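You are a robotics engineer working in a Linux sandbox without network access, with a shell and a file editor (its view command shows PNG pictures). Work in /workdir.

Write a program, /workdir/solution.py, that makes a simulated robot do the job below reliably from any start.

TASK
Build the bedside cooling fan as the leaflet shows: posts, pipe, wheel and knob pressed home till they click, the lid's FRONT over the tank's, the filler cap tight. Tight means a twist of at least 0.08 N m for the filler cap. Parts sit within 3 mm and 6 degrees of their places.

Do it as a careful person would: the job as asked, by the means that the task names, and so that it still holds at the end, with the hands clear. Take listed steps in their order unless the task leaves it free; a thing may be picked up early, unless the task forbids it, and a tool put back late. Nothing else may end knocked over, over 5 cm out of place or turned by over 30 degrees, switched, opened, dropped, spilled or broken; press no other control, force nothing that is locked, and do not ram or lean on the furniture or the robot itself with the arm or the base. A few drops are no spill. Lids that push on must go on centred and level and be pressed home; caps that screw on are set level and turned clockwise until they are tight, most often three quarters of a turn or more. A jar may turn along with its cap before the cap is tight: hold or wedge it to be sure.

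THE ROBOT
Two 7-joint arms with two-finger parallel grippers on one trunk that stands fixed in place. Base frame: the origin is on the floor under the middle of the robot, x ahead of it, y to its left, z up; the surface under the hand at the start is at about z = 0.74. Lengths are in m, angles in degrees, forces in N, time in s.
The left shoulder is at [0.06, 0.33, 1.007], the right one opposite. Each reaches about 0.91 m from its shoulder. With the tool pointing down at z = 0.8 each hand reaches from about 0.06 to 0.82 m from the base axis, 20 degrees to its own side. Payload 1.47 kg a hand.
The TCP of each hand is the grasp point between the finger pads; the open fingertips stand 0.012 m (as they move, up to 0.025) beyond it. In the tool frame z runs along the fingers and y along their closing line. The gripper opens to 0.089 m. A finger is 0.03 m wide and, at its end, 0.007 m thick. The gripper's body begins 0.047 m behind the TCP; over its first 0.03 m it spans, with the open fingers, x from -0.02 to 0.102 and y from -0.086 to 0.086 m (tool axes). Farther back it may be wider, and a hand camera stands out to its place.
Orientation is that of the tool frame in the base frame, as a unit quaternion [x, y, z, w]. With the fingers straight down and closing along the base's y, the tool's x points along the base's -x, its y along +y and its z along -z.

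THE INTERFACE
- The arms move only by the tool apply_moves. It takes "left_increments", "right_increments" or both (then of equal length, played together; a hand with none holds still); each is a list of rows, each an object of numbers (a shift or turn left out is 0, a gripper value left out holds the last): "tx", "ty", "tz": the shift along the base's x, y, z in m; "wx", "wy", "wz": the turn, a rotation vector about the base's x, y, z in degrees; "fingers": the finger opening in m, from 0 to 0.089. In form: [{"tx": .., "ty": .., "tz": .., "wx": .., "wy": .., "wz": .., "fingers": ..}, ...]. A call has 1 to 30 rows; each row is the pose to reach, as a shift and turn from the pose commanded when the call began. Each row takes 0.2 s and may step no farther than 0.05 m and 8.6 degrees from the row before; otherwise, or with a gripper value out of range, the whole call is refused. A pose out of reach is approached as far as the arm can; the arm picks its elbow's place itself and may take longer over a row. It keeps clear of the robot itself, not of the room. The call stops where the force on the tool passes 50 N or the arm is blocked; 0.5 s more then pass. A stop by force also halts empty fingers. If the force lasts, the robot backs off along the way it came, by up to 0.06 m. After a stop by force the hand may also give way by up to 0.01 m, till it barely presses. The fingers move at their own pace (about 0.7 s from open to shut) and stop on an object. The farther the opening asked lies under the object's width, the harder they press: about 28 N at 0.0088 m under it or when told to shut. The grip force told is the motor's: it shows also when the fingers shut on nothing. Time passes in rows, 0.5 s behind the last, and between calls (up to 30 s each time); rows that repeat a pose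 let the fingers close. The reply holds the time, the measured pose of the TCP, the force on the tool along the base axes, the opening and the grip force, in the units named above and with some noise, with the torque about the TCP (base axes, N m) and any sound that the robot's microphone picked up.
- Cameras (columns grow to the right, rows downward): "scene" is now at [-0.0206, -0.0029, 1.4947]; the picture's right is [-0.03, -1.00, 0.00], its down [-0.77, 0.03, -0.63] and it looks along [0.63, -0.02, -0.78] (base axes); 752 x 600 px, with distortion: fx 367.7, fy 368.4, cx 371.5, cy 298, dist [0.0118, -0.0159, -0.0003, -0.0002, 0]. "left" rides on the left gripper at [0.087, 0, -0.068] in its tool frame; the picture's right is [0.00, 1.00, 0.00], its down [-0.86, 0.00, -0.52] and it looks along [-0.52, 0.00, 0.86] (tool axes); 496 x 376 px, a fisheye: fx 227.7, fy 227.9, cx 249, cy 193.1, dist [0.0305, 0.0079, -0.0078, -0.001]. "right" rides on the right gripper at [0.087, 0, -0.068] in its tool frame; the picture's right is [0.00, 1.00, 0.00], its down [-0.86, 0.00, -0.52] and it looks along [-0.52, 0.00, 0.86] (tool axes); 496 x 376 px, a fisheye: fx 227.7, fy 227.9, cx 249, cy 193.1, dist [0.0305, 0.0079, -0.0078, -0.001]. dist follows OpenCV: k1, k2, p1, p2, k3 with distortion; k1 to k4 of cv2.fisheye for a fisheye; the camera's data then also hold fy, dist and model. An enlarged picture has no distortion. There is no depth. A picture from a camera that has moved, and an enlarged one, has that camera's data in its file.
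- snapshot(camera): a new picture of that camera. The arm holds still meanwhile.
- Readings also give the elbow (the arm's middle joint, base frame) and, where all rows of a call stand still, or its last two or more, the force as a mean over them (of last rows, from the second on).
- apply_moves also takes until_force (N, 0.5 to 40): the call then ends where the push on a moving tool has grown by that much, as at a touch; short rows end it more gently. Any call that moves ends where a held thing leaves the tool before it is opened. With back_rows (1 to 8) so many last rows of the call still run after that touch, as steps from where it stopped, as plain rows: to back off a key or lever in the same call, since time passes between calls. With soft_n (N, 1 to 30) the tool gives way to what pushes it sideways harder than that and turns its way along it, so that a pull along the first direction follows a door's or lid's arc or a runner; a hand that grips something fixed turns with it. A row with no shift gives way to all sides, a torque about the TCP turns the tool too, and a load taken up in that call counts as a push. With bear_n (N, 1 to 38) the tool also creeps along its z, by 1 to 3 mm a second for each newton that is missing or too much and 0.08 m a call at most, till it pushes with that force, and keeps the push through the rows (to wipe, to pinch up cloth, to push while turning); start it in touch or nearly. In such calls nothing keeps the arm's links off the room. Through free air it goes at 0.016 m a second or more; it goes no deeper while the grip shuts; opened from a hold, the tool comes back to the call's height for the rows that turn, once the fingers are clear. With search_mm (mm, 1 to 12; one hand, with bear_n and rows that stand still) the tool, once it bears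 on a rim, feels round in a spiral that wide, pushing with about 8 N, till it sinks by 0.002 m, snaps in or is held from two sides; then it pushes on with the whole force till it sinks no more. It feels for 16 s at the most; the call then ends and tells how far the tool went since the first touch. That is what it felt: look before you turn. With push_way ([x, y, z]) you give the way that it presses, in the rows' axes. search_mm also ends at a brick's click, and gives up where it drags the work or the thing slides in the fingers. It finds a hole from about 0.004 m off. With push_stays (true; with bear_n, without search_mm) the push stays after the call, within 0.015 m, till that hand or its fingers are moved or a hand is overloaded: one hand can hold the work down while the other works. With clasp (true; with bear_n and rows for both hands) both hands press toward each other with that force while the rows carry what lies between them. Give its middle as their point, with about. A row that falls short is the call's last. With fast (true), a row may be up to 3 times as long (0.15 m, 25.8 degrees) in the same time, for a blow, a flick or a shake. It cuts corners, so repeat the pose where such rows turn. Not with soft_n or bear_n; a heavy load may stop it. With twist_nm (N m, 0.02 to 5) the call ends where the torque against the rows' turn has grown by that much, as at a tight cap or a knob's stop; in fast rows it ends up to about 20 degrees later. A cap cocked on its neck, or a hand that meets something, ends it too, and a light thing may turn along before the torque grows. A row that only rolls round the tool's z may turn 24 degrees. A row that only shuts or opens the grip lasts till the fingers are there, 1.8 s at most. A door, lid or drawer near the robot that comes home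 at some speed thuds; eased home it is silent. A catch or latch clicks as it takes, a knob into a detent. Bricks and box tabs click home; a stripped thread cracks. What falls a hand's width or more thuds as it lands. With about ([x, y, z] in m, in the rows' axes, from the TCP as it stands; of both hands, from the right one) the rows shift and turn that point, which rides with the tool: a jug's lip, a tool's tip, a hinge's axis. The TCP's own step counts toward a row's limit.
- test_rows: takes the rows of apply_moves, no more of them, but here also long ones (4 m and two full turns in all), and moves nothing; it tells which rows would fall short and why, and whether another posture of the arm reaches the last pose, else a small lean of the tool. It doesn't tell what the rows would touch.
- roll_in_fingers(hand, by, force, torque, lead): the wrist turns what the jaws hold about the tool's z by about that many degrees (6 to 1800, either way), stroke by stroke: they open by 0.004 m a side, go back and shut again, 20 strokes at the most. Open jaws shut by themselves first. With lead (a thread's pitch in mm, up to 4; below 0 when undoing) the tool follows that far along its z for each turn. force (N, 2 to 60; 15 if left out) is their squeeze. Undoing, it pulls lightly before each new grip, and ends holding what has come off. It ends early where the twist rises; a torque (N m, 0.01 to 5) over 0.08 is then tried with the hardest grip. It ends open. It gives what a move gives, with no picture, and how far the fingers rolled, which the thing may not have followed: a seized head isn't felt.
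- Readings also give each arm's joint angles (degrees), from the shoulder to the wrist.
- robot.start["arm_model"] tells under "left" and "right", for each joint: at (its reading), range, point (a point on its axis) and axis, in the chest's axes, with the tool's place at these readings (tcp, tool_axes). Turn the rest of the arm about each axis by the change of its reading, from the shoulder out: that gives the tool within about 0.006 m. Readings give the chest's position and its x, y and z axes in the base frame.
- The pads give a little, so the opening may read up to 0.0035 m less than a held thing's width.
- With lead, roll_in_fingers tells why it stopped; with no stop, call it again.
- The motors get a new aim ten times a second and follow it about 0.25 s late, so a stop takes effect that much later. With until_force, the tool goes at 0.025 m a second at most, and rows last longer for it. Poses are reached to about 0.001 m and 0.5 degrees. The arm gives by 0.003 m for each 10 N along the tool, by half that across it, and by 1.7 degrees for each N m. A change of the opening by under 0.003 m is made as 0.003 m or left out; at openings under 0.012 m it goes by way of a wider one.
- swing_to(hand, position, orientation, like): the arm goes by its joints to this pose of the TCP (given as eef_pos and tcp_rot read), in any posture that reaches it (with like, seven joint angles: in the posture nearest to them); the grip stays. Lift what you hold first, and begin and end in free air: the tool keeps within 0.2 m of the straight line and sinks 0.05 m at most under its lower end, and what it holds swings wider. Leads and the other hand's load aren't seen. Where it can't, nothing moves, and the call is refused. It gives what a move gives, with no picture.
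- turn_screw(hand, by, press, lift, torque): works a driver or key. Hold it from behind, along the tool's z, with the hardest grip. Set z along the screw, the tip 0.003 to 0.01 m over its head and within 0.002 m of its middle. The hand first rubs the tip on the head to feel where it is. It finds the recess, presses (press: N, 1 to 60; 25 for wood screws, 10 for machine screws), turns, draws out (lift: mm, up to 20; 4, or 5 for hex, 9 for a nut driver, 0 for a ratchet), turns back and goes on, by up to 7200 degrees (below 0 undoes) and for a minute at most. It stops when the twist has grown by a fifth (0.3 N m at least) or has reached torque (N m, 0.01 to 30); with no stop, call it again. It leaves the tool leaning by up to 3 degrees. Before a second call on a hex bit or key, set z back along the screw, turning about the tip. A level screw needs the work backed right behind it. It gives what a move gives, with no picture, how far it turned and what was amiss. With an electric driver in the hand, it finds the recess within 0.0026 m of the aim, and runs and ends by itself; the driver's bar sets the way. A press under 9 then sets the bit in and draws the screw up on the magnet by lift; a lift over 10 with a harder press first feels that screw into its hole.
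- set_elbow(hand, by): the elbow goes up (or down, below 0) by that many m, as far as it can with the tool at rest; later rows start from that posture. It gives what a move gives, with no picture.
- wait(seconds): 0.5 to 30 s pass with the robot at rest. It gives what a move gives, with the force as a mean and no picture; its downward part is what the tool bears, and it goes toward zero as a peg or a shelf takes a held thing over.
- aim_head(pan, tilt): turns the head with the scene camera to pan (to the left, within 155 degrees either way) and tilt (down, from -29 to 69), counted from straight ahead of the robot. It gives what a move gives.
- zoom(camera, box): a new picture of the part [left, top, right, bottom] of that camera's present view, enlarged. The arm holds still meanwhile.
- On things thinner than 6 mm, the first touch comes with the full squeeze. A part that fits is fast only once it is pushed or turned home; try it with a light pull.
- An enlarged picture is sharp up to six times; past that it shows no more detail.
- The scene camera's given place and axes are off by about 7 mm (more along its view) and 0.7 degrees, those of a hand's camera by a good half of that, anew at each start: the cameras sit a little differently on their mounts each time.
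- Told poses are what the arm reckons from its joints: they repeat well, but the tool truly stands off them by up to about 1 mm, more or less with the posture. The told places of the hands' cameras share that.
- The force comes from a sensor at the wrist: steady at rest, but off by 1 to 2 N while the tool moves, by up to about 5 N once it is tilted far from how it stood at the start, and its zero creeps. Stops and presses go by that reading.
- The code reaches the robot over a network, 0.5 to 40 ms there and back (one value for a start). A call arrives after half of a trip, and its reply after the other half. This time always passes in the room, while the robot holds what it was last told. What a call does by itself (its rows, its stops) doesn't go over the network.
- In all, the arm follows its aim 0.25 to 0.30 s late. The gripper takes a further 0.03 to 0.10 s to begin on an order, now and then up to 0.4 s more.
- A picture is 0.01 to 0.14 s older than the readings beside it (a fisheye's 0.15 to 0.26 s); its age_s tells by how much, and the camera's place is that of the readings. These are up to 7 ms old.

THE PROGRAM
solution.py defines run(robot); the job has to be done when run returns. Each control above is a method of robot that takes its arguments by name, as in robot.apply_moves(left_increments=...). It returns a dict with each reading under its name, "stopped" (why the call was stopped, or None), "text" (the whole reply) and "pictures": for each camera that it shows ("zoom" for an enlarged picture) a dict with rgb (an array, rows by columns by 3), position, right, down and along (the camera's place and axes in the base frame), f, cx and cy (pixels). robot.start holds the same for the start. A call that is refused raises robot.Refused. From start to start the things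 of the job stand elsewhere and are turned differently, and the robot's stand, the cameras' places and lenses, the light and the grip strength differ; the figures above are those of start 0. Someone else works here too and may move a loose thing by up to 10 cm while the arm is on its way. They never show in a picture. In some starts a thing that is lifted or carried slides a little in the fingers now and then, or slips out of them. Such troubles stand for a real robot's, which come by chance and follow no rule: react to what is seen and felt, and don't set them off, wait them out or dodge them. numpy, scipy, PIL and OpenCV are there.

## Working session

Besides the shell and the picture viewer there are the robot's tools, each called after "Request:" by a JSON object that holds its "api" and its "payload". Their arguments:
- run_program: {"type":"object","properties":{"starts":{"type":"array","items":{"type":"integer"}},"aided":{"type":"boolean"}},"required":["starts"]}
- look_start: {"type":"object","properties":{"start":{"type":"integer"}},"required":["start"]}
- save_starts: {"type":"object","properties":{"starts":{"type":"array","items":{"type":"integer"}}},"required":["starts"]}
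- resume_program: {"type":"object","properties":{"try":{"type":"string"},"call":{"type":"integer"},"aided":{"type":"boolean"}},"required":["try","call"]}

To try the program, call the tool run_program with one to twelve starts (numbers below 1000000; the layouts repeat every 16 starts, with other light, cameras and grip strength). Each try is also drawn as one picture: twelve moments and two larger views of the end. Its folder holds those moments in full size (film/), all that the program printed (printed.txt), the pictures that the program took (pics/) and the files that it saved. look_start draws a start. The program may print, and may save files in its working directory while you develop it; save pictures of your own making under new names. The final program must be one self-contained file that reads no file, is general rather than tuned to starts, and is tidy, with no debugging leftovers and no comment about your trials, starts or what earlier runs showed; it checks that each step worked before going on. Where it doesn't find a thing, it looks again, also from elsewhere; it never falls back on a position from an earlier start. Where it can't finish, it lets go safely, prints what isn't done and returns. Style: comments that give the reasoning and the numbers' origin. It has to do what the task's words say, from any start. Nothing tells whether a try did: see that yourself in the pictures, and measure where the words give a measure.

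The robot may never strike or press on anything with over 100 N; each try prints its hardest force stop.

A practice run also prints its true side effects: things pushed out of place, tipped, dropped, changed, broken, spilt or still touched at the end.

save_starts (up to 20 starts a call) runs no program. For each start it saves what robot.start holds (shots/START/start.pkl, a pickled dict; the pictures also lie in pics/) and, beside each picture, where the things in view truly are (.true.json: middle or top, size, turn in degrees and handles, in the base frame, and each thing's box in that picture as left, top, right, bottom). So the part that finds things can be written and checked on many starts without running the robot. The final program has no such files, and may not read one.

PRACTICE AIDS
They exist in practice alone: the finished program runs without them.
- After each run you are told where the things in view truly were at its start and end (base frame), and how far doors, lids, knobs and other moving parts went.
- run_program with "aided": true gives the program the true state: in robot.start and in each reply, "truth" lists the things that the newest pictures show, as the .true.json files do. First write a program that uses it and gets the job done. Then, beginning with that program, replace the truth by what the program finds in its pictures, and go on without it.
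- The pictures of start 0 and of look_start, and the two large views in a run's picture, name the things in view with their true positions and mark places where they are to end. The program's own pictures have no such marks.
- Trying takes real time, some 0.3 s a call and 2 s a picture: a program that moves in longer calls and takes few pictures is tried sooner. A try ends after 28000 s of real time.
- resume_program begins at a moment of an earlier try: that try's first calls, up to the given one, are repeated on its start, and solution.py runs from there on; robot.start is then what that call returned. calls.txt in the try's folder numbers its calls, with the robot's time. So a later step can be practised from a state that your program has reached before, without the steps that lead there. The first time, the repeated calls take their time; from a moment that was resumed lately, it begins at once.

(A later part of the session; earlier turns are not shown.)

```bash
cd /workdir && cat src/a_head.py src/b_shapes.py src/c_parts.py
```

```text
"""Builds the bedside cooling fan as its leaflet shows.

The scene camera finds all things roughly. Each hand's camera is calibrated on the tank and
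then measures a part just before it is taken, again in the fingers over its seat, and once
more where it was left. All three are fits of small solid models to the edges in a picture.
The same models tell the planner which grips and paths are free.

Lengths are in m and angles in degrees, except in the models, which are given in mm.
"""
import itertools
from dataclasses import dataclass, replace
from functools import cache, cached_property

import cv2
import numpy as np
from scipy.optimize import least_squares
from scipy.spatial import ConvexHull
from scipy.spatial.transform import Rotation

MM = 0.001
TABLE = 0.74
X, Y, Z = np.eye(3)


class Trouble(Exception):
    """A step did not go as planned. The caller lets go, looks again and tries anew."""


class OutOfReach(Trouble):
    """A trouble that drawing the tank nearer may cure."""


# ---------------------------------------------------------------------------------------------
# Poses (4 x 4 matrices)
# ---------------------------------------------------------------------------------------------

def norm(v):
    return np.linalg.norm(v, axis=-1)


def unit(v):
    return v / (norm(v)[..., None] + 1e-12)


def wrap(angle, period=360):
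    return (angle + period / 2) % period - period / 2


def heading(v):
    return np.degrees(np.arctan2(v[..., 1], v[..., 0]))


def angle_between(a, b):
    return np.degrees(np.arccos(np.clip((unit(a) * unit(b)).sum(-1), -1, 1)))


def shift(x=0.0, y=0.0, z=0.0):
    pose = np.eye(4)
    pose[:3, 3] = x, y, z
    return pose


def turn(vector):
    """The turn by a rotation vector in degrees."""
    pose = np.eye(4)
    pose[:3, :3] = cv2.Rodrigues(np.radians(np.asarray(vector, float)))[0]
    return pose


def turn_between(start, end):
    """The rotation vector (base axes, degrees) that takes one orientation to the other."""
    return Rotation.from_matrix(end[:3, :3] @ start[:3, :3].T).as_rotvec(degrees=True)


def moved(pose, by=(0, 0, 0), spin=(0, 0, 0), about=None):
    """The pose turned about a point (its origin if none is given), then shifted; base axes."""
    about = pose[:3, 3] if about is None else about
    return shift(*(about + by)) @ turn(spin) @ shift(*-about) @ pose


def inverse(pose):
    return np.linalg.inv(pose)


def carry(pose, points):
    return points @ pose[:3, :3].T + pose[:3, 3]


def upright(x, y, z=TABLE, yaw=0.0):
    return shift(x, y, z) @ turn(yaw * Z)


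def yaw_of(pose):
    return heading(pose[:3, 0])


def tilt_of(pose):
    return angle_between(pose[:3, 2], Z)


def spread(reach, step):
    """Evenly spaced values from -reach to reach, with 0 among them."""
    count = int(reach / step + 1e-6)
    return np.arange(-count, count + 1) * step


def lattice(xs, ys, zs=(0.0,)):
    return np.stack(np.meshgrid(xs, ys, zs, indexing="ij"), -1).reshape(-1, 3).astype(float)


# ---------------------------------------------------------------------------------------------
# Solid models
# ---------------------------------------------------------------------------------------------

@dataclass
class Solid:
    """A block, or a drum with its axis along z."""
    centre: np.ndarray
    half: np.ndarray
    is_drum: bool
    colour: str
    edged: bool


def block(xs, ys, zs, colour=None, edged=True):
    """Each extent is a (from, to) pair or a half width about 0, in mm."""
    low, high = np.array([(-e, e) if np.isscalar(e) else sorted(e) for e in (xs, ys, zs)]).T * MM
    return Solid((low + high) / 2, (high - low) / 2, False, colour, edged)


def drum(radius, zs, colour=None, at=(0, 0), edged=True):
    return Solid(np.array([*at, np.mean(zs)]) * MM,
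                 np.array([radius, radius, (zs[1] - zs[0]) / 2]) * MM, True, colour, edged)


def line(start, end):
    """Points along an edge with its direction: rows of six numbers. The ends are in mm."""
    start, end = np.array(start, float), np.array(end, float)
    count = int(np.clip(norm(end - start) / 2, 6, 16))
    share = (np.arange(count)[:, None] + 1) / (count + 1)
    return np.c_[(start + share * (end - start)) * MM, np.tile(unit(end - start), (count, 1))]


def frame(half_x, half_y, z, at=(0, 0)):
    corners = [(at[0] + i * half_x, at[1] + j * half_y, z)
               for i, j in ((1, 1), (-1, 1), (-1, -1), (1, -1))]
    return np.vstack([line(corners[k - 1], corners[k]) for k in range(4)])


def circle(radius, z, at=(0, 0)):
    a = np.linspace(0, 2 * np.pi, int(np.clip(4 * radius, 12, 48)), endpoint=False)
    points = np.c_[at[0] + radius * np.cos(a), at[1] + radius * np.sin(a), np.full(len(a), z)]
    return np.c_[points * MM, -np.sin(a), np.cos(a), 0 * a]


class Shape:
    """Solids in a thing's own frame (origin under its middle), and further edges drawn on it."""

    def __init__(self, solids, marks=()):
        self.solids = solids
        self.centres = np.array([s.centre for s in solids])
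        self.halves = np.array([s.half for s in solids])
        self.drums = np.array([s.is_drum for s in solids])
        low, high = (self.centres - self.halves).min(0), (self.centres + self.halves).max(0)
        self.corners = lattice(*zip(low, high))
        self.middle, self.size = (low + high) / 2, high - low
        self.height, self.radius = high[2], norm(self.size) / 2
        edges = [np.zeros((0, 6)), *marks]
        for solid in (s for s in solids if s.edged):
            (x, y, z), (a, b, c) = solid.centre / MM, solid.half / MM
            for level in (z - c, z + c):
                edges.append(circle(a, level, (x, y)) if solid.is_drum
                             else frame(a, b, level, (x, y)))
            if not solid.is_drum:
                edges += [line((x + i, y + j, z - c), (x + i, y + j, z + c))
                          for i in (-a, a) for j in (-b, b)]
        self.edges = np.vstack(edges)

    def edges_from(self, eye):
        """All edges, with the outlines that the drums have for this eye (own frame)."""
        edges = [self.edges]
        for solid in (s for s in self.solids if s.is_drum and s.edged):
            to_eye, radius = (eye - solid.centre)[:2], solid.half[0]
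            if norm(to_eye) > 1.5 * radius:
                for side in (-1, 1):
                    a = np.radians(heading(to_eye)) + side * np.arccos(radius / norm(to_eye))
                    mid = solid.centre + radius * np.array([np.cos(a), np.sin(a), 0])
                    edges.append(line((mid - solid.half * Z) / MM, (mid + solid.half * Z) / MM))
        return np.vstack(edges)

    def entries(self, eye, rays, grow=0.0):
        """For each ray and solid, how many ray lengths from the eye it enters (inf: never)."""
        origin, half = eye - self.centres, np.maximum(self.halves + grow, 1e-5)
        rays = np.where(abs(rays) < 1e-9, 1e-9, rays)[:, None]
        first, second = (-half - origin) / rays, (half - origin) / rays
        enter, leave = np.minimum(first, second).max(-1), np.maximum(first, second).min(-1)
        a = (rays[..., :2] ** 2).sum(-1)
        b = (rays[..., :2] * origin[:, :2]).sum(-1)
        square = b ** 2 - a * ((origin[:, :2] ** 2).sum(-1) - half[:, 0] ** 2)
        root = np.sqrt(np.maximum(square, 0))
        enter = np.where(self.drums, np.maximum(enter, (-b - root) / a), enter)
        leave = np.where(self.drums, np.minimum(leave, (-b + root) / a), leave)
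        return np.where((enter < leave) & (enter > 0), enter, np.inf)

    def distance(self, points):
        """How far each point (own frame) is from the surface; below 0 inside."""
        offset = points[:, None] - self.centres
        out = abs(offset) - self.halves
        out[:, self.drums, 0] = norm(offset[:, self.drums, :2]) - self.halves[self.drums, 0]
        out[:, self.drums, 1] = -1
        return (norm(np.maximum(out, 0)) + np.minimum(out.max(-1), 0)).min(-1)


@dataclass(frozen=True, eq=False)
class Thing:
    """A shape at a pose. Its load (what stands in it) is posed in its frame and moves with it."""
    name: str
    shape: Shape
    pose: np.ndarray
    load: tuple = ()

    def at(self, pose):
        return replace(self, pose=pose)

    @cached_property
    def pieces(self):
        return [replace(self, load=())] + [piece for part in self.load
                                           for piece in part.at(self.pose @ part.pose).pieces]

    @cached_property
    def inward(self):
        return inverse(self.pose)

    @cached_property
    def corners(self):
        return np.vstack([carry(piece.pose, piece.shape.corners) for piece in self.pieces])

    @property
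    def middle(self):
        return self.corners.mean(0)

    def entries(self, eye, rays, grow=0.0):
        return self.shape.entries(carry(self.inward, eye), rays @ self.pose[:3, :3], grow)


def pieces_of(things):
    return [piece for thing in things for piece in thing.pieces]


def first_hit(things, eye, rays, grow=0.0):
    """For each ray, how many ray lengths from the eye it meets one of the things."""
    depth, directions = np.full(len(rays), np.inf), unit(rays)
    for piece in pieces_of(things):
        way = carry(piece.pose, piece.shape.middle) - eye
        near = way @ way - (directions @ way) ** 2 < (piece.shape.radius + 2 * grow) ** 2
        if near.any():
            depth[near] = np.minimum(depth[near], piece.entries(eye, rays[near], grow).min(1))
    return depth


def gaps_to(things, points, radii, enough=0.05):
    """How far each ball is from the things; exact where that is under enough."""
    flat, radii = points.reshape(-1, 3), np.broadcast_to(radii, points.shape[:-1]).ravel()
    distance = np.full(len(flat), np.inf)
    for piece in pieces_of(things):
        local = carry(piece.inward, flat)
        near = (abs(local - piece.shape.middle) - piece.shape.size / 2).max(1) < radii + enough
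        if near.any():
            distance[near] = np.minimum(distance[near], piece.shape.distance(local[near]))
    return np.minimum(distance - radii, enough).reshape(points.shape[:-1])


# The kit's sizes, measured in calibrated pictures from several sides. FRONT is at -y.
CORNERS = ((1, 1), (-1, 1), (1, -1), (-1, -1))
RIM, SOCKET, CHANNEL = 40, 72, 57.5
RING_AT, ROD_AT, CUP_AT = (-24, 24), (26, 26), (0, -27)
SPINDLE_AT, NECK_AT = (42.5, -50), (49, 53)
LEAFLET_LEAN = 20


def tank_shape():
    walls = [block(*sides[::order], (0, RIM), "blue", False)
             for s in (-1, 1) for sides in [(84, (66 * s, 84 * s))] for order in (1, -1)]
    bosses = [block((60 * i, 84 * i), (60 * j, 84 * j), (0, RIM), "blue", False)
              for i, j in CORNERS]
    inside = [block(66, 66, (0, 8), edged=False), block(49, (46, 49), (0, 30), edged=False),
              block((46, 49), 49, (0, 30), edged=False),
              block((-49, -46), 49, (0, 30), edged=False),
              drum(24, (8, 42), "dark", CUP_AT), drum(20.5, (8, 16), None, RING_AT),
              drum(6, (8, 32), None, ROD_AT), drum(2.4, (32, 61), None, ROD_AT)]
    marks = [frame(84, 84, RIM), frame(84, 84, 4)]
    marks += [frame(8, 8, RIM, (SOCKET * i, SOCKET * j)) for i, j in CORNERS]
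    return Shape(walls + bosses + inside, marks)


def post_shape():
    """A square bar on a tenon, with a groove 6 mm wide down each side that flares at the top."""
    marks = [line((*at, 18), (*at, 134)) for a in (-3, 3) for b in (-10, 10)
             for at in ((a, b), (b, a))]
    marks += [line((10 * i, 10 * j, 18), (10 * i, 10 * j, 134)) for i, j in CORNERS]
    marks += [frame(2, 2, 138, (7 * i, 7 * j))[1::2] for i, j in CORNERS]
    marks += [frame(5, 5, 138), frame(10, 10, 18)]
    return Shape([block(10, 10, (18, 134), "blue", False), block(7, 7, (0, 18), "blue", False),
                  block(9, 9, (134, 138), "blue", False)], marks)


SHAPES = {
    "tank": tank_shape(),
    "basket": Shape([drum(17, (0, 36), "green")], [circle(15.2, 36)]),
    "pump": Shape([drum(13.4, (0, 48), "dark"), drum(12, (48, 50), "dark"),
                   drum(4, (50, 60.5), "dark"), drum(3, (60, 62), "dark")], [circle(13.5, 30)]),
    "float": Shape([drum(13.8, (2.5, 19.5), "orange"), drum(11.2, (0, 22), "orange")],
                   [circle(4.5, 22)]),
    "motor": Shape([drum(20, (0, 36)), drum(18, (35, 38), "pale"), drum(2.8, (38, 51.5), "pale"),
                    drum(2, (51, 53), "pale")], [circle(20, 10), circle(20, 27)]),
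    "pipe": Shape([drum(8, (0, 17), "pale"), drum(6, (17, 79), "pale"),
                   drum(12, (79, 88), "pale"), drum(9, (87, 91), "pale")]),
    "wheel": Shape([drum(29, (0, 61), "grey"), drum(29, (61, 63), "pale")], [circle(22, 63)]),
    # Rounded edges make a pad look half a mm smaller all round than it is.
    "pad": Shape([block(47.6, 7.3, (0.5, 137.5), "straw")],
                 [frame(48.3, 7.8, z) for z in (23, 69, 115)]),
    "post": post_shape(),
    "panel": Shape([block(66, 2, (0, 119), "pale")]),
    "grille": Shape([block(66, 2, (0, 119), "dark")]),
    "lid": Shape([block(86, 86, (0, 12), "pale"), block(40, 7, (31, 44), "dark"),
                  block((30, 40), 7, (12, 31), edged=False),
                  block((-40, -30), 7, (12, 31), edged=False),
                  drum(11.5, (12, 23), None, NECK_AT, False), drum(8.7, (23, 23.4), "dark", NECK_AT),
                  drum(3, (12, 25), None, SPINDLE_AT)], [circle(10, 13, SPINDLE_AT)]),
    "knob": Shape([drum(12, (0, 18), "red")]),
    "cap": Shape([drum(16.5, (0, 16), "navy"), drum(14.5, (16, 18), "navy")]),
    "leaflet": Shape([block(211, 2, (0, 80), "pale", False), block(211, 2, (80, 312), None, False)],
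                     [line((-211, -2, 0), (211, -2, 0))]
                     + [line((x, -2, 0), (x, -2, 80)) for x in (-211, 211)]),
    "pad rack": Shape([block(40, 63, (0, 28), edged=False)]),
    "panel rack": Shape([block(50, 68, (0, 28), edged=False)]),
    "post rack": Shape([block((-100, 150), 22, (0, 6), "straw"), block(90, 15, (6, 22), None, False),
                        drum(4, (6, 20), None, (125, 0), False)]),
}


def part(name, x=0.0, y=0.0, z=0.0, yaw=0.0, load=()):
    """A thing of the kit at a place given in mm."""
    return Thing(name, SHAPES[name], upright(x * MM, y * MM, z * MM, yaw), tuple(load))


RACKS = (part("post rack", load=[part("post", x, 0, 8) for x in (75, 25, -25, -75)]),
         part("pad rack", load=[part("pad", 0, y, 6) for y in (-46, 0, 46)]),
         part("panel rack", load=[part("panel", 0, y, 6) for y in (57, 19, -19)]
              + [part("grille", 0, -57, 6)]))
```

```bash
cd /workdir && cat src/f_arm.py src/g_plan.py
```

```text
# ---------------------------------------------------------------------------------------------
# The arms
# ---------------------------------------------------------------------------------------------

DOWN = turn(180 * X)  # fingers down, camera on the far side: the wrist is then in mid-range
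MOUNT = shift(0.087, 0, -0.068) @ turn(-31.15 * Y) @ turn(90 * Z)  # the camera in the tool frame
# From the arm model: the links, and where the wrist's centre lies behind and beside the TCP.
UPPER_ARM, FOREARM, WRIST_BEHIND, WRIST_BESIDE = 0.2977, 0.3512, 0.247, 0.076
FULL_STRETCH = UPPER_ARM + FOREARM - 0.012
# The arm gives 0.7 mm for each newton; a light touch is this much above the sensor's noise.
GIVE, TOUCH = 0.7 * MM, 4.0
PALM = 0.047  # behind the TCP
WIDEST_LOOK = 43  # degrees off the camera's axis; past that an enlarged picture grows coarse


def fisheye(points):
    """How many degrees to the right of a camera's axis and below it the points lie (its frame)."""
    return angle_between(points, Z)[:, None] * unit(points[:, :2])


def fingertip(opening):
    """How far the tips stand beyond the TCP. The fingers swing on links 55 mm long."""
    return np.sqrt(0.055 ** 2 - (opening / 2 - 0.009) ** 2) - 0.0299


def finger_shape(opening):
    """The fingers, their links and the gripper's body as they hide things from their own camera."""
    half, tip = opening / 2 / MM, fingertip(opening) / MM
    return Shape([block(x, (half * s, (half + thick) * s), (tip - far, tip - near), edged=False)
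                  for s in (-1, 1) for x, thick, near, far
                  in ((15, 7, 0, 40), (8, 13, 8, 50), (14, 24, 45, 75), (14, 48, 64, 100))]
                 + [block(28, 55, (-160, -49), edged=False)])


def hand_balls(opening):
    """The hand as balls in the tool frame: rows of x, y, z, radius and the gap wished for."""
    half, tip = opening / 2 / MM, fingertip(opening) / MM
    side = [(x, half + 3.3, tip - back, 3.3, 6)  # pad
            for x in (-12, -6, 0, 6, 12) for back in (3.3, 11, 20, 36)]
    side += [(x, half + 9.5, tip - back, 3, 6) for x in (-5, 5) for back in (11, 19, 29, 40)]
    side += [(0, half + 10, tip - 58, 14, 12), (0, half + 36, tip - 76, 15, 15)]  # links
    side += [(0, 28, -73, 26, 20), (0, 18, -110, 37, 20), (0, 14, -155, 41, 25)]  # body
    side += [(87, 10, -80, 19, 20), (55, 10, -95, 18, 20), (-42, 10, -98, 20, 20)]  # camera, box
    side += [(0, 0, -200, 46, 30), (0, 0, -250, 52, 30)]
    return np.vstack([side, np.array(side) * (1, -1, 1, 1, 1)]) * MM


def held_balls(held):
    """A held thing (posed in the tool frame) as a cloud of points."""
    cloud = held.shape.middle + lattice(*[spread(0.5, 0.25)] * 3) * held.shape.size
    return np.c_[carry(held.pose, cloud), np.tile((0, 20 * MM), (len(cloud), 1))]


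class Arm:
    def __init__(self, robot, side):
        self.robot, self.side, self.reply = robot, side, robot.start
        self.sign = 1 if side == "left" else -1
        self.shoulder = np.array([0.06, 0.33 * self.sign, 1.007])
        self.correction = None  # of the camera's told place, once it is calibrated
        self.white = np.array([215.0, 205.0, 180.0])  # the lid's colour in a usual light
        self.parked = False
        self.held, self.held_width = None, 0  # the thing in the fingers, posed in the tool frame
        self.lost = None  # a thing that has slipped out, posed where it did
        self.sounds = ""

    def call(self, control, **arguments):
        self.reply = getattr(self.robot, control)(**arguments)
        self.sounds += str(self.reply.get("heard", ""))
        return self.reply

    def reading(self, name):
        return np.array(self.reply[f"{self.side}_{name}"], float)

    @property
    def pose(self):
        pose = shift(*self.reading("eef_pos"))
        pose[:3, :3] = Rotation.from_quat(self.reading("tcp_rot")).as_matrix()
        return pose

    @property
    def opening(self):
        return float(self.reading("width"))

    @property
    def force(self):
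        return self.reading("contact_force")

    @property
    def clicked(self):
        return "snap" in self.sounds or "click" in self.sounds

    # What the arm can reach, and what is in its way

    def posture(self, tools):
        """For many tool poses: wrist and elbow (at its highest), and the strain (1 at a limit)."""
        across, axis = tools[:, :3, 0], tools[:, :3, 2]
        behind = tools[:, :3, 3] - WRIST_BEHIND * axis
        elbow = self.shoulder + 0.1 * Z
        for _ in range(3):
            back = elbow - behind
            beside = unit(back - (back * axis).sum(1)[:, None] * axis)
            wrist = behind + WRIST_BESIDE * beside
            stretch, out = norm(wrist - self.shoulder), unit(wrist - self.shoulder)
            along = (UPPER_ARM ** 2 - FOREARM ** 2 + stretch ** 2) / (2 * stretch)
            rise = np.sqrt(np.maximum(UPPER_ARM ** 2 - along ** 2, 0))
            elbow = self.shoulder + along[:, None] * out + rise[:, None] * unit(Z - out[:, 2:] * out)
        # The last joint ends at 175 degrees. With the tool in line with the forearm's axis
        # (13 degrees off the line from the elbow) the wrist would have to flip.
        roll, bend = angle_between(beside, -across), angle_between(wrist - elbow, axis) + 13
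        strain = np.max([(stretch - 0.57) / (FULL_STRETCH - 0.57), (0.3 - stretch) / 0.08,
                         (roll / 160) ** 2, (50 - bend) / 30, (bend - 125) / 30], axis=0)
        return wrist, elbow, strain

    def balls(self, opening):
        return np.vstack([hand_balls(opening)] + ([held_balls(self.held)] if self.held else []))

    def room(self, tools, balls, things):
        """Per tool pose: the least share of its wished gap that any ball of hand or arm has."""
        wrist, elbow, _ = self.posture(tools)
        links = [wrist + share * (elbow - wrist) for share in (0, 0.2, 0.45, 0.7)]
        points = np.hstack([np.einsum("nij,kj->nki", tools[:, :3, :3], balls[:, :3])
                            + tools[:, None, :3, 3], np.stack(links, 1)])
        radii, wished = np.vstack([balls[:, 3:], np.tile((0.055, 0.04), (len(links), 1))]).T
        gaps = np.minimum(gaps_to(things, points, radii, 0.04), points[..., 2] - radii - TABLE)
        return np.minimum(gaps / wished, 1).min(1)

    def polar(self, pose):
        """Bearing, distance and height from the shoulder; lean (two angles) and twist of the tool.

        Paths that are straight in these terms go round the shoulder and never wind the wrist up.
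        """
        way = pose[:3, 3] - self.shoulder
        local = turn(-heading(way) * Z) @ pose
        lean = unit(np.cross(-Z, local[:3, 2])) * angle_between(-Z, local[:3, 2])
        return np.array([heading(way), norm(way[:2]), pose[2, 3], *lean[:2],
                         yaw_of(turn(-lean) @ local)])

    def from_polar(self, bearing, distance, height, lean_x, lean_y, twist):
        return (upright(*self.shoulder[:2], height, bearing) @ shift(distance)
                @ turn((lean_x, lean_y, 0)) @ turn(twist * Z) @ DOWN)

    def route(self, goal, things, opening):
        """The lowest way up, across and down to the goal that keeps clear of the things."""
        balls, start, end = self.balls(opening), self.polar(self.pose), self.polar(goal)
        best = (-np.inf, None)
        for rise, pull in itertools.product(np.arange(0, 0.31, 0.03), (0, 0.04, 0.1, 0.18)):
            price = 1.5 * rise + pull
            if 1 - price < best[0]:
                continue
            corners = np.array([start, start, end, end])
            corners[1:3, 1] = np.minimum(corners[1:3, 1], corners[:, 1].max() - pull)
            corners[1:3, 2] = corners[:, 2].max() + rise
            path = [self.pose]
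            for a, b in zip(corners, corners[1:]):
                count = int(np.ceil(norm((b - a) / (3, 0.03, 0.03, 6, 6, 6.5))))
                path += [self.from_polar(*row) for row in np.linspace(a, b, count + 1)[1:]]
            tools = np.array(path)
            room, strain = self.room(tools, balls, things), self.posture(tools)[2]
            # The ends are given; a path is judged by how much tighter it gets than they are.
            merit = 1 + min(room.min() - min(room[0], room[-1]), 0) - price
            if (strain.max() <= max(1, strain[0], strain[-1]) + 0.02 and merit > best[0]
                    and room.min() > min(0.1, room[0] - 0.1)):
                best = merit, path[1:]
        if best[1] is None:
            raise Trouble(f"the {self.side} hand has no free way")
        return best[1]

    # Moving

    def play(self, rows, **options):
        """Plays rows of shift, turn and (if there is a seventh number) opening."""
        keys = ("tx", "ty", "tz", "wx", "wy", "wz", "fingers")
        rows = [dict(zip(keys, map(float, row))) for row in rows]
        self.parked = False
        stopped = self.call("apply_moves", **{f"{self.side}_increments": rows}, **options)["stopped"]
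        if self.held and self.opening < self.held_width - 3 * MM:
            self.lost, self.held = self.held.at(self.pose @ self.held.pose), None
            raise Trouble("it has slipped out of the fingers")
        return stopped

    def follow(self, path, opening=None, **options):
        """Goes through the poses, a row each. Returns why it was stopped, if it was."""
        for poses in np.array_split(np.array(path), -(-len(path) // 30)):
            start = self.pose
            stopped = self.play([[*(pose - start)[:3, 3], *turn_between(start, pose)]
                                 + ([] if opening is None else [opening]) for pose in poses],
                                **options)
            if stopped:
                return stopped
        return None

    def glide(self, goal, step=0.015, **options):
        """Goes straight to the goal."""
        start = self.pose
        way, spin = (goal - start)[:3, 3], turn_between(start, goal)
        count = int(max(norm(way) / step, norm(spin) / 6)) + 1
        return self.follow([moved(start, share * way, share * spin)
                            for share in np.arange(1, count + 1) / count], **options)

    def travel(self, goal, things, opening=None):
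        path = self.route(goal, things, self.opening if opening is None else opening)
        stopped = self.follow(path + [goal], opening)
        if stopped or norm((self.pose - goal)[:3, 3]) > 0.015:
            raise Trouble(f"the {self.side} hand did not arrive: {stopped or 'out of reach'}")

    def settle(self, goal, point=np.zeros(3)):
        """Goes to the goal, and corrects until that point of the tool is within 0.5 mm of its."""
        self.glide(goal)
        for _ in range(3):
            miss = carry(goal, point) - carry(self.pose, point)
            if norm(miss[:2]) < 0.5 * MM:
                break
            self.play([[*(0.8 * miss), 0, 0, 0]])

    def feel_to(self, goal, force=TOUCH, step=0.004):
        """Goes slowly toward the goal till it is touched. Returns how far it stays short."""
        for _ in range(4):
            start = self.pose
            stopped = self.glide(goal, step, until_force=force)
            # Noise or a passing brush stops the call too; a real obstacle stops it again at once.
            if not stopped or norm((self.pose - start)[:3, 3]) < MM:
                break
        return norm((self.pose - goal)[:3, 3])

    def press(self, force, travel):
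        """Pushes straight down till a click, that force or that travel, and eases off again."""
        start, rest, aim = self.pose[:3, 3], self.force, np.zeros(3)
        # The arm gives about its shoulder and elbow, so a push from below also drives the tool
        # outward. Aiming back along that line, away from what side force is left and against
        # any drift keeps the push straight.
        levers = start - np.array([self.shoulder, self.reading("elbow")])
        way = np.cross(np.cross(levers, Z), levers).sum(0)
        way /= -way[2]
        for _ in range(30):
            push, drift = self.force - rest, self.pose[:3, 3] - start
            if self.clicked or push[2] > force - 1 or -drift[2] > travel:
                break
            step = way * np.clip((force - push[2]) * GIVE, MM, 5 * MM)
            step[:2] += 0.2 * MM * push[:2] * (norm(push[:2]) > 0.6) - 0.6 * drift[:2]
            aim += step
            if self.play([[*(step * share), 0, 0, 0] for share in (0.5, 1)]):
                return
        sag = aim - (self.pose[:3, 3] - start)
        self.play([[*(-sag * share), 0, 0, 0] for share in (0.3, 0.7, 1)])

    def contact_side(self):
        """After a touch from above: where the contact lies from the TCP, by the torque of a nudge."""
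        self.play([[0, 0, -2 * MM, 0, 0, 0]])
        torque = self.reading("wrist_torque")
        self.play([[0, 0, 5 * MM, 0, 0, 0]])
        return np.cross(Z, torque - self.reading("wrist_torque"))

    def fingers(self, opening):
        self.play([[0, 0, 0, 0, 0, 0, opening]])

    def park(self, things):
        """Out to the side: clear of the other arm, and of the scene camera's view."""
        if self.parked:
            return
        goal = self.from_polar(40 * self.sign, 0.355, 1.1, 0, 0, 0)
        if things:
            self.travel(goal, things)
        # By the joints, so that each turn of work starts from the same posture, elbow up.
        self.call("swing_to", hand=self.side, position=goal[:3, 3].tolist(),
                  orientation=Rotation.from_matrix(goal[:3, :3]).as_quat().tolist(),
                  like=[-40, -20, 0, 115, 0, 80, 0])
        self.parked = True

    # Seeing

    def sees(self, tool, points, things):
        """Which of the points the hand's camera would see with the tool at this pose."""
        camera = tool @ MOUNT
        things = [*things, Thing("fingers", finger_shape(self.opening), tool)]
        things += [self.held.at(tool @ self.held.pose)] if self.held else []
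        return ((abs(fisheye(carry(inverse(camera), points))).max(1) < WIDEST_LOOK)
                & (first_hit(things, camera[:3, 3], points - camera[:3, 3], -0.3 * MM) > 1))

    def look(self, points):
        """An enlarged picture from the hand's camera that takes in these points."""
        self.call("wait", seconds=0.6)  # the picture is up to 0.26 s old and the arm still settles
        lens = self.robot.start["pictures"][self.side]
        correction = np.eye(4) if self.correction is None else self.correction
        angles = fisheye(carry(inverse(self.pose @ MOUNT @ correction), points))
        pixels = lens["f"] * np.radians(np.clip(angles, -WIDEST_LOOK, WIDEST_LOOK))
        middle = (pixels.min(0) + pixels.max(0)) / 2 + (lens["cx"], lens["cy"])
        half = max(np.ptp(pixels, axis=0).max() / 2 + 8, 40)
        middle = np.clip(middle, half, np.array(lens["rgb"].shape[1::-1]) - half)
        box = np.r_[middle - half, middle + half].astype(int).tolist()
        picture = self.robot.zoom(camera=self.side, box=box)["pictures"]["zoom"]
        # The camera's axes are told more finely than the tool's.
        tool = camera_pose(picture) @ inverse(MOUNT)
        tool[:3, 3] = self.pose[:3, 3]
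        return View(picture, tool @ MOUNT @ correction, self.white,
                    [Thing("fingers", finger_shape(self.opening), tool)])


# ---------------------------------------------------------------------------------------------
# The leaflet's steps, and choosing a grip
# ---------------------------------------------------------------------------------------------

@dataclass
class Handling:
    """How a kind of part is held and fitted, in mm."""
    width: float  # between the pads
    height: float  # of the grip point over the part's foot
    depth: float  # of the fingertips past the grip point
    symmetry: int  # the part fits as well after a turn by so many degrees
    entry: float  # how far above its seat it first meets its guide
    drop: float = 0  # it may slide the last so many mm by itself, where fingers have no room
    clicks: bool = False
    offsets: tuple = (0,)  # of the grip point along the part
    aside: float = 0  # and across it
    makeshifts: tuple = ((0, 0),)  # where it lies badly: so much nearer its foot, so much less deep
    leans: tuple = (0, 5, 10, 15, 20, 26, 33, 41, 50, 60, 75, 90, -10, -20, -33, -45, -90)


HANDLING = {
    "tank": Handling(17.5, 33, 7, 90, 0, offsets=(0, 20, -20, 33, -33), aside=75.5),
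    "basket": Handling(34, 31, 5, 15, 8),
    "pump": Handling(27, 44, 7, 15, 32),
    "float": Handling(27.6, 13, 7, 15, 30, drop=3),
    "motor": Handling(40, 30, 6, 15, 12),
    # The pipe is held by its tube from the side, so that the pads pass under its head.
    "pipe": Handling(12, 52, 6.5, 15, 12, clicks=True, leans=(58, 66, 75, 90, -58, -75, -90),
                     makeshifts=((0, 0), (0, 3.5), (18, 0), (18, 3.5), (40, 3.5))),
    "wheel": Handling(57.5, 53, 10, 15, 15, clicks=True),
    "pad": Handling(14.8, 124, 14, 180, 32, offsets=(0, -15, -30)),
    "post": Handling(20, 124, 14, 90, 18, clicks=True, offsets=(0, -4, 4),
                     makeshifts=((0, 0), (30, 0), (70, 0))),
    "panel": Handling(4.3, 111, 8, 180, 120, drop=6, offsets=(0, 15, -15, -30)),
    "grille": Handling(4.3, 111, 8, 180, 120, offsets=(0, 15, -15, -30)),
    "lid": Handling(14, 37.5, 12, 360, 8),
    "knob": Handling(23.7, 11, 6, 15, 11, clicks=True),
    "cap": Handling(32.8, 10, 5, 15, 6),
}
FLAT = ("pad", "panel", "grille")


@dataclass
class Step:
    """A part, the part that it goes onto, and its seat in the frame of that one."""
    name: str
    host: str
    seat: np.ndarray


def step(name, host, x, y, z, yaw=0):
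    return Step(name, host, upright(x * MM, y * MM, z * MM, yaw))


SIDES = ((0, 1, 0), (1, 0, 90), (-1, 0, 90))  # back, right, left
STEPS = [
    step("basket", "tank", *RING_AT, 8),
    step("pump", "basket", 0, 0, 4),
    step("float", "tank", *ROD_AT, 32),
    step("motor", "tank", *CUP_AT, 30),
    step("pipe", "pump", 0, 0, 50),
    step("wheel", "motor", 0, 0, 40),
    *(step("pad", "tank", CHANNEL * x, CHANNEL * y, 8, yaw) for x, y, yaw in SIDES),
    *(step("post", "tank", SOCKET * x, SOCKET * y, 22) for x, y in CORNERS),
    *(step("panel", "tank", SOCKET * x, SOCKET * y, RIM, yaw) for x, y, yaw in SIDES),
    step("grille", "tank", 0, -SOCKET, RIM),
    step("lid", "tank", 0, 0, 152),
    step("knob", "lid", *SPINDLE_AT, 15),
    step("cap", "lid", *NECK_AT, 17),
]

# The fingers open so much wider than the part to take it, and to let it go.
TAKING_PLAY, LEAVING_PLAY = 14 * MM, 6 * MM
STAND_BACK = 0.07  # from here the hand's camera has the whole part in view
GOOD_PLAN = 1.0  # of 2 for an upright grip with ample room and reach at both ends
LIFT = 0.04  # the racks hold their parts 22 mm deep


@dataclass
class Plan:
    merit: float
    arm: Arm
    grip: np.ndarray  # the tool in the part's frame
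    source: np.ndarray  # the part where it is and where it goes, each turned to suit the grip
    target: np.ndarray


@cache
def grips(name):
    """The tool's poses in the part's frame, each with a price: straight and centred is best."""
    handling, poses, prices = HANDLING[name], [], []
    for yaw, offset, (lower, less), lean in itertools.product(
            (0, 180) if name in ("lid", "tank") else (0,),
            handling.offsets, handling.makeshifts, handling.leans):
        if lower and abs(lean) < 55:  # the part's top would meet the palm
            continue
        # From the side the tips must stay clear of the table that the part may lie on. A pad
        # that meets the part askew leads with its (rounded) corner, so it goes less deep.
        depth = handling.depth if abs(lean) < 35 else min(handling.depth, 6.5) - less
        depth -= 12 * np.sin(np.radians(abs(wrap(lean, 90))))
        poses.append(upright(offset * MM, handling.aside * MM, (handling.height - lower) * MM, yaw)
                     @ DOWN @ turn(lean * Y) @ shift(z=depth * MM - fingertip(handling.width * MM)))
        # Leaning backward brings the camera low, where it judges distances poorly.
        prices.append((abs(lean) - handling.leans[0]) / 90 - min(lean, 0) / 200
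                      + (abs(offset) + lower) / 80 + less / 10)
    return np.array(poses), np.array(prices)


def rate_end(arm, name, holds, pose, things, play, lift, drop):
    """Per grip: the best merit of holding the part at this pose, and the turned pose that has it."""
    handling = HANDLING[name]
    turned = np.array([pose @ turn(yaw * Z) for yaw in range(0, 360, handling.symmetry)])
    tools = (turned[None] @ holds[:, None]).reshape(-1, 4, 4)
    stations = (shift(z=drop) @ tools, shift(z=drop + 0.02) @ tools,
                tools @ shift(z=-STAND_BACK), shift(z=lift) @ tools)
    strain = np.max([arm.posture(station)[2] for station in stations], axis=0)
    room, reached = np.zeros(len(tools)), strain < 1
    if reached.any():
        balls = hand_balls(handling.width * MM + play)
        room[reached] = np.min([arm.room(station[reached], balls, things) for station in stations], 0)
    merit = np.where(room > 0.1, 2 * room - room ** 2 - 0.6 * np.maximum(strain, 0) ** 3
                     - 0.1 * strain, -np.inf).reshape(-1, len(turned))
    return merit.max(1), turned[merit.argmax(1)]


def rate_grips(arms, name, pose, things, play=TAKING_PLAY, lift=LIFT, drop=0):
    """Per arm and grip: what this pose adds to the merit of a move that begins or ends there."""
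    poses, prices = grips(name)
    return np.hstack([rate_end(arm, name, poses, pose, things, play, lift, drop)[0] - prices / 2
                      for arm in arms])


def plan_move(arms, thing, target, things, lift, drop):
    """The best way to bring the thing to the target in one grip, or None."""
    poses, prices = grips(thing.name)
    plans = []
    for arm in arms:
        taking, sources = rate_end(arm, thing.name, poses, thing.pose, things, TAKING_PLAY, LIFT, 0)
        leaving, targets = rate_end(arm, thing.name, poses, target, things, LEAVING_PLAY, lift, drop)
        merit = taking + leaving - prices
        k = merit.argmax()
        if np.isfinite(merit[k]):
            plans.append(Plan(merit[k], arm, poses[k], sources[k], targets[k]))
    return max(plans, key=lambda plan: plan.merit, default=None)
```

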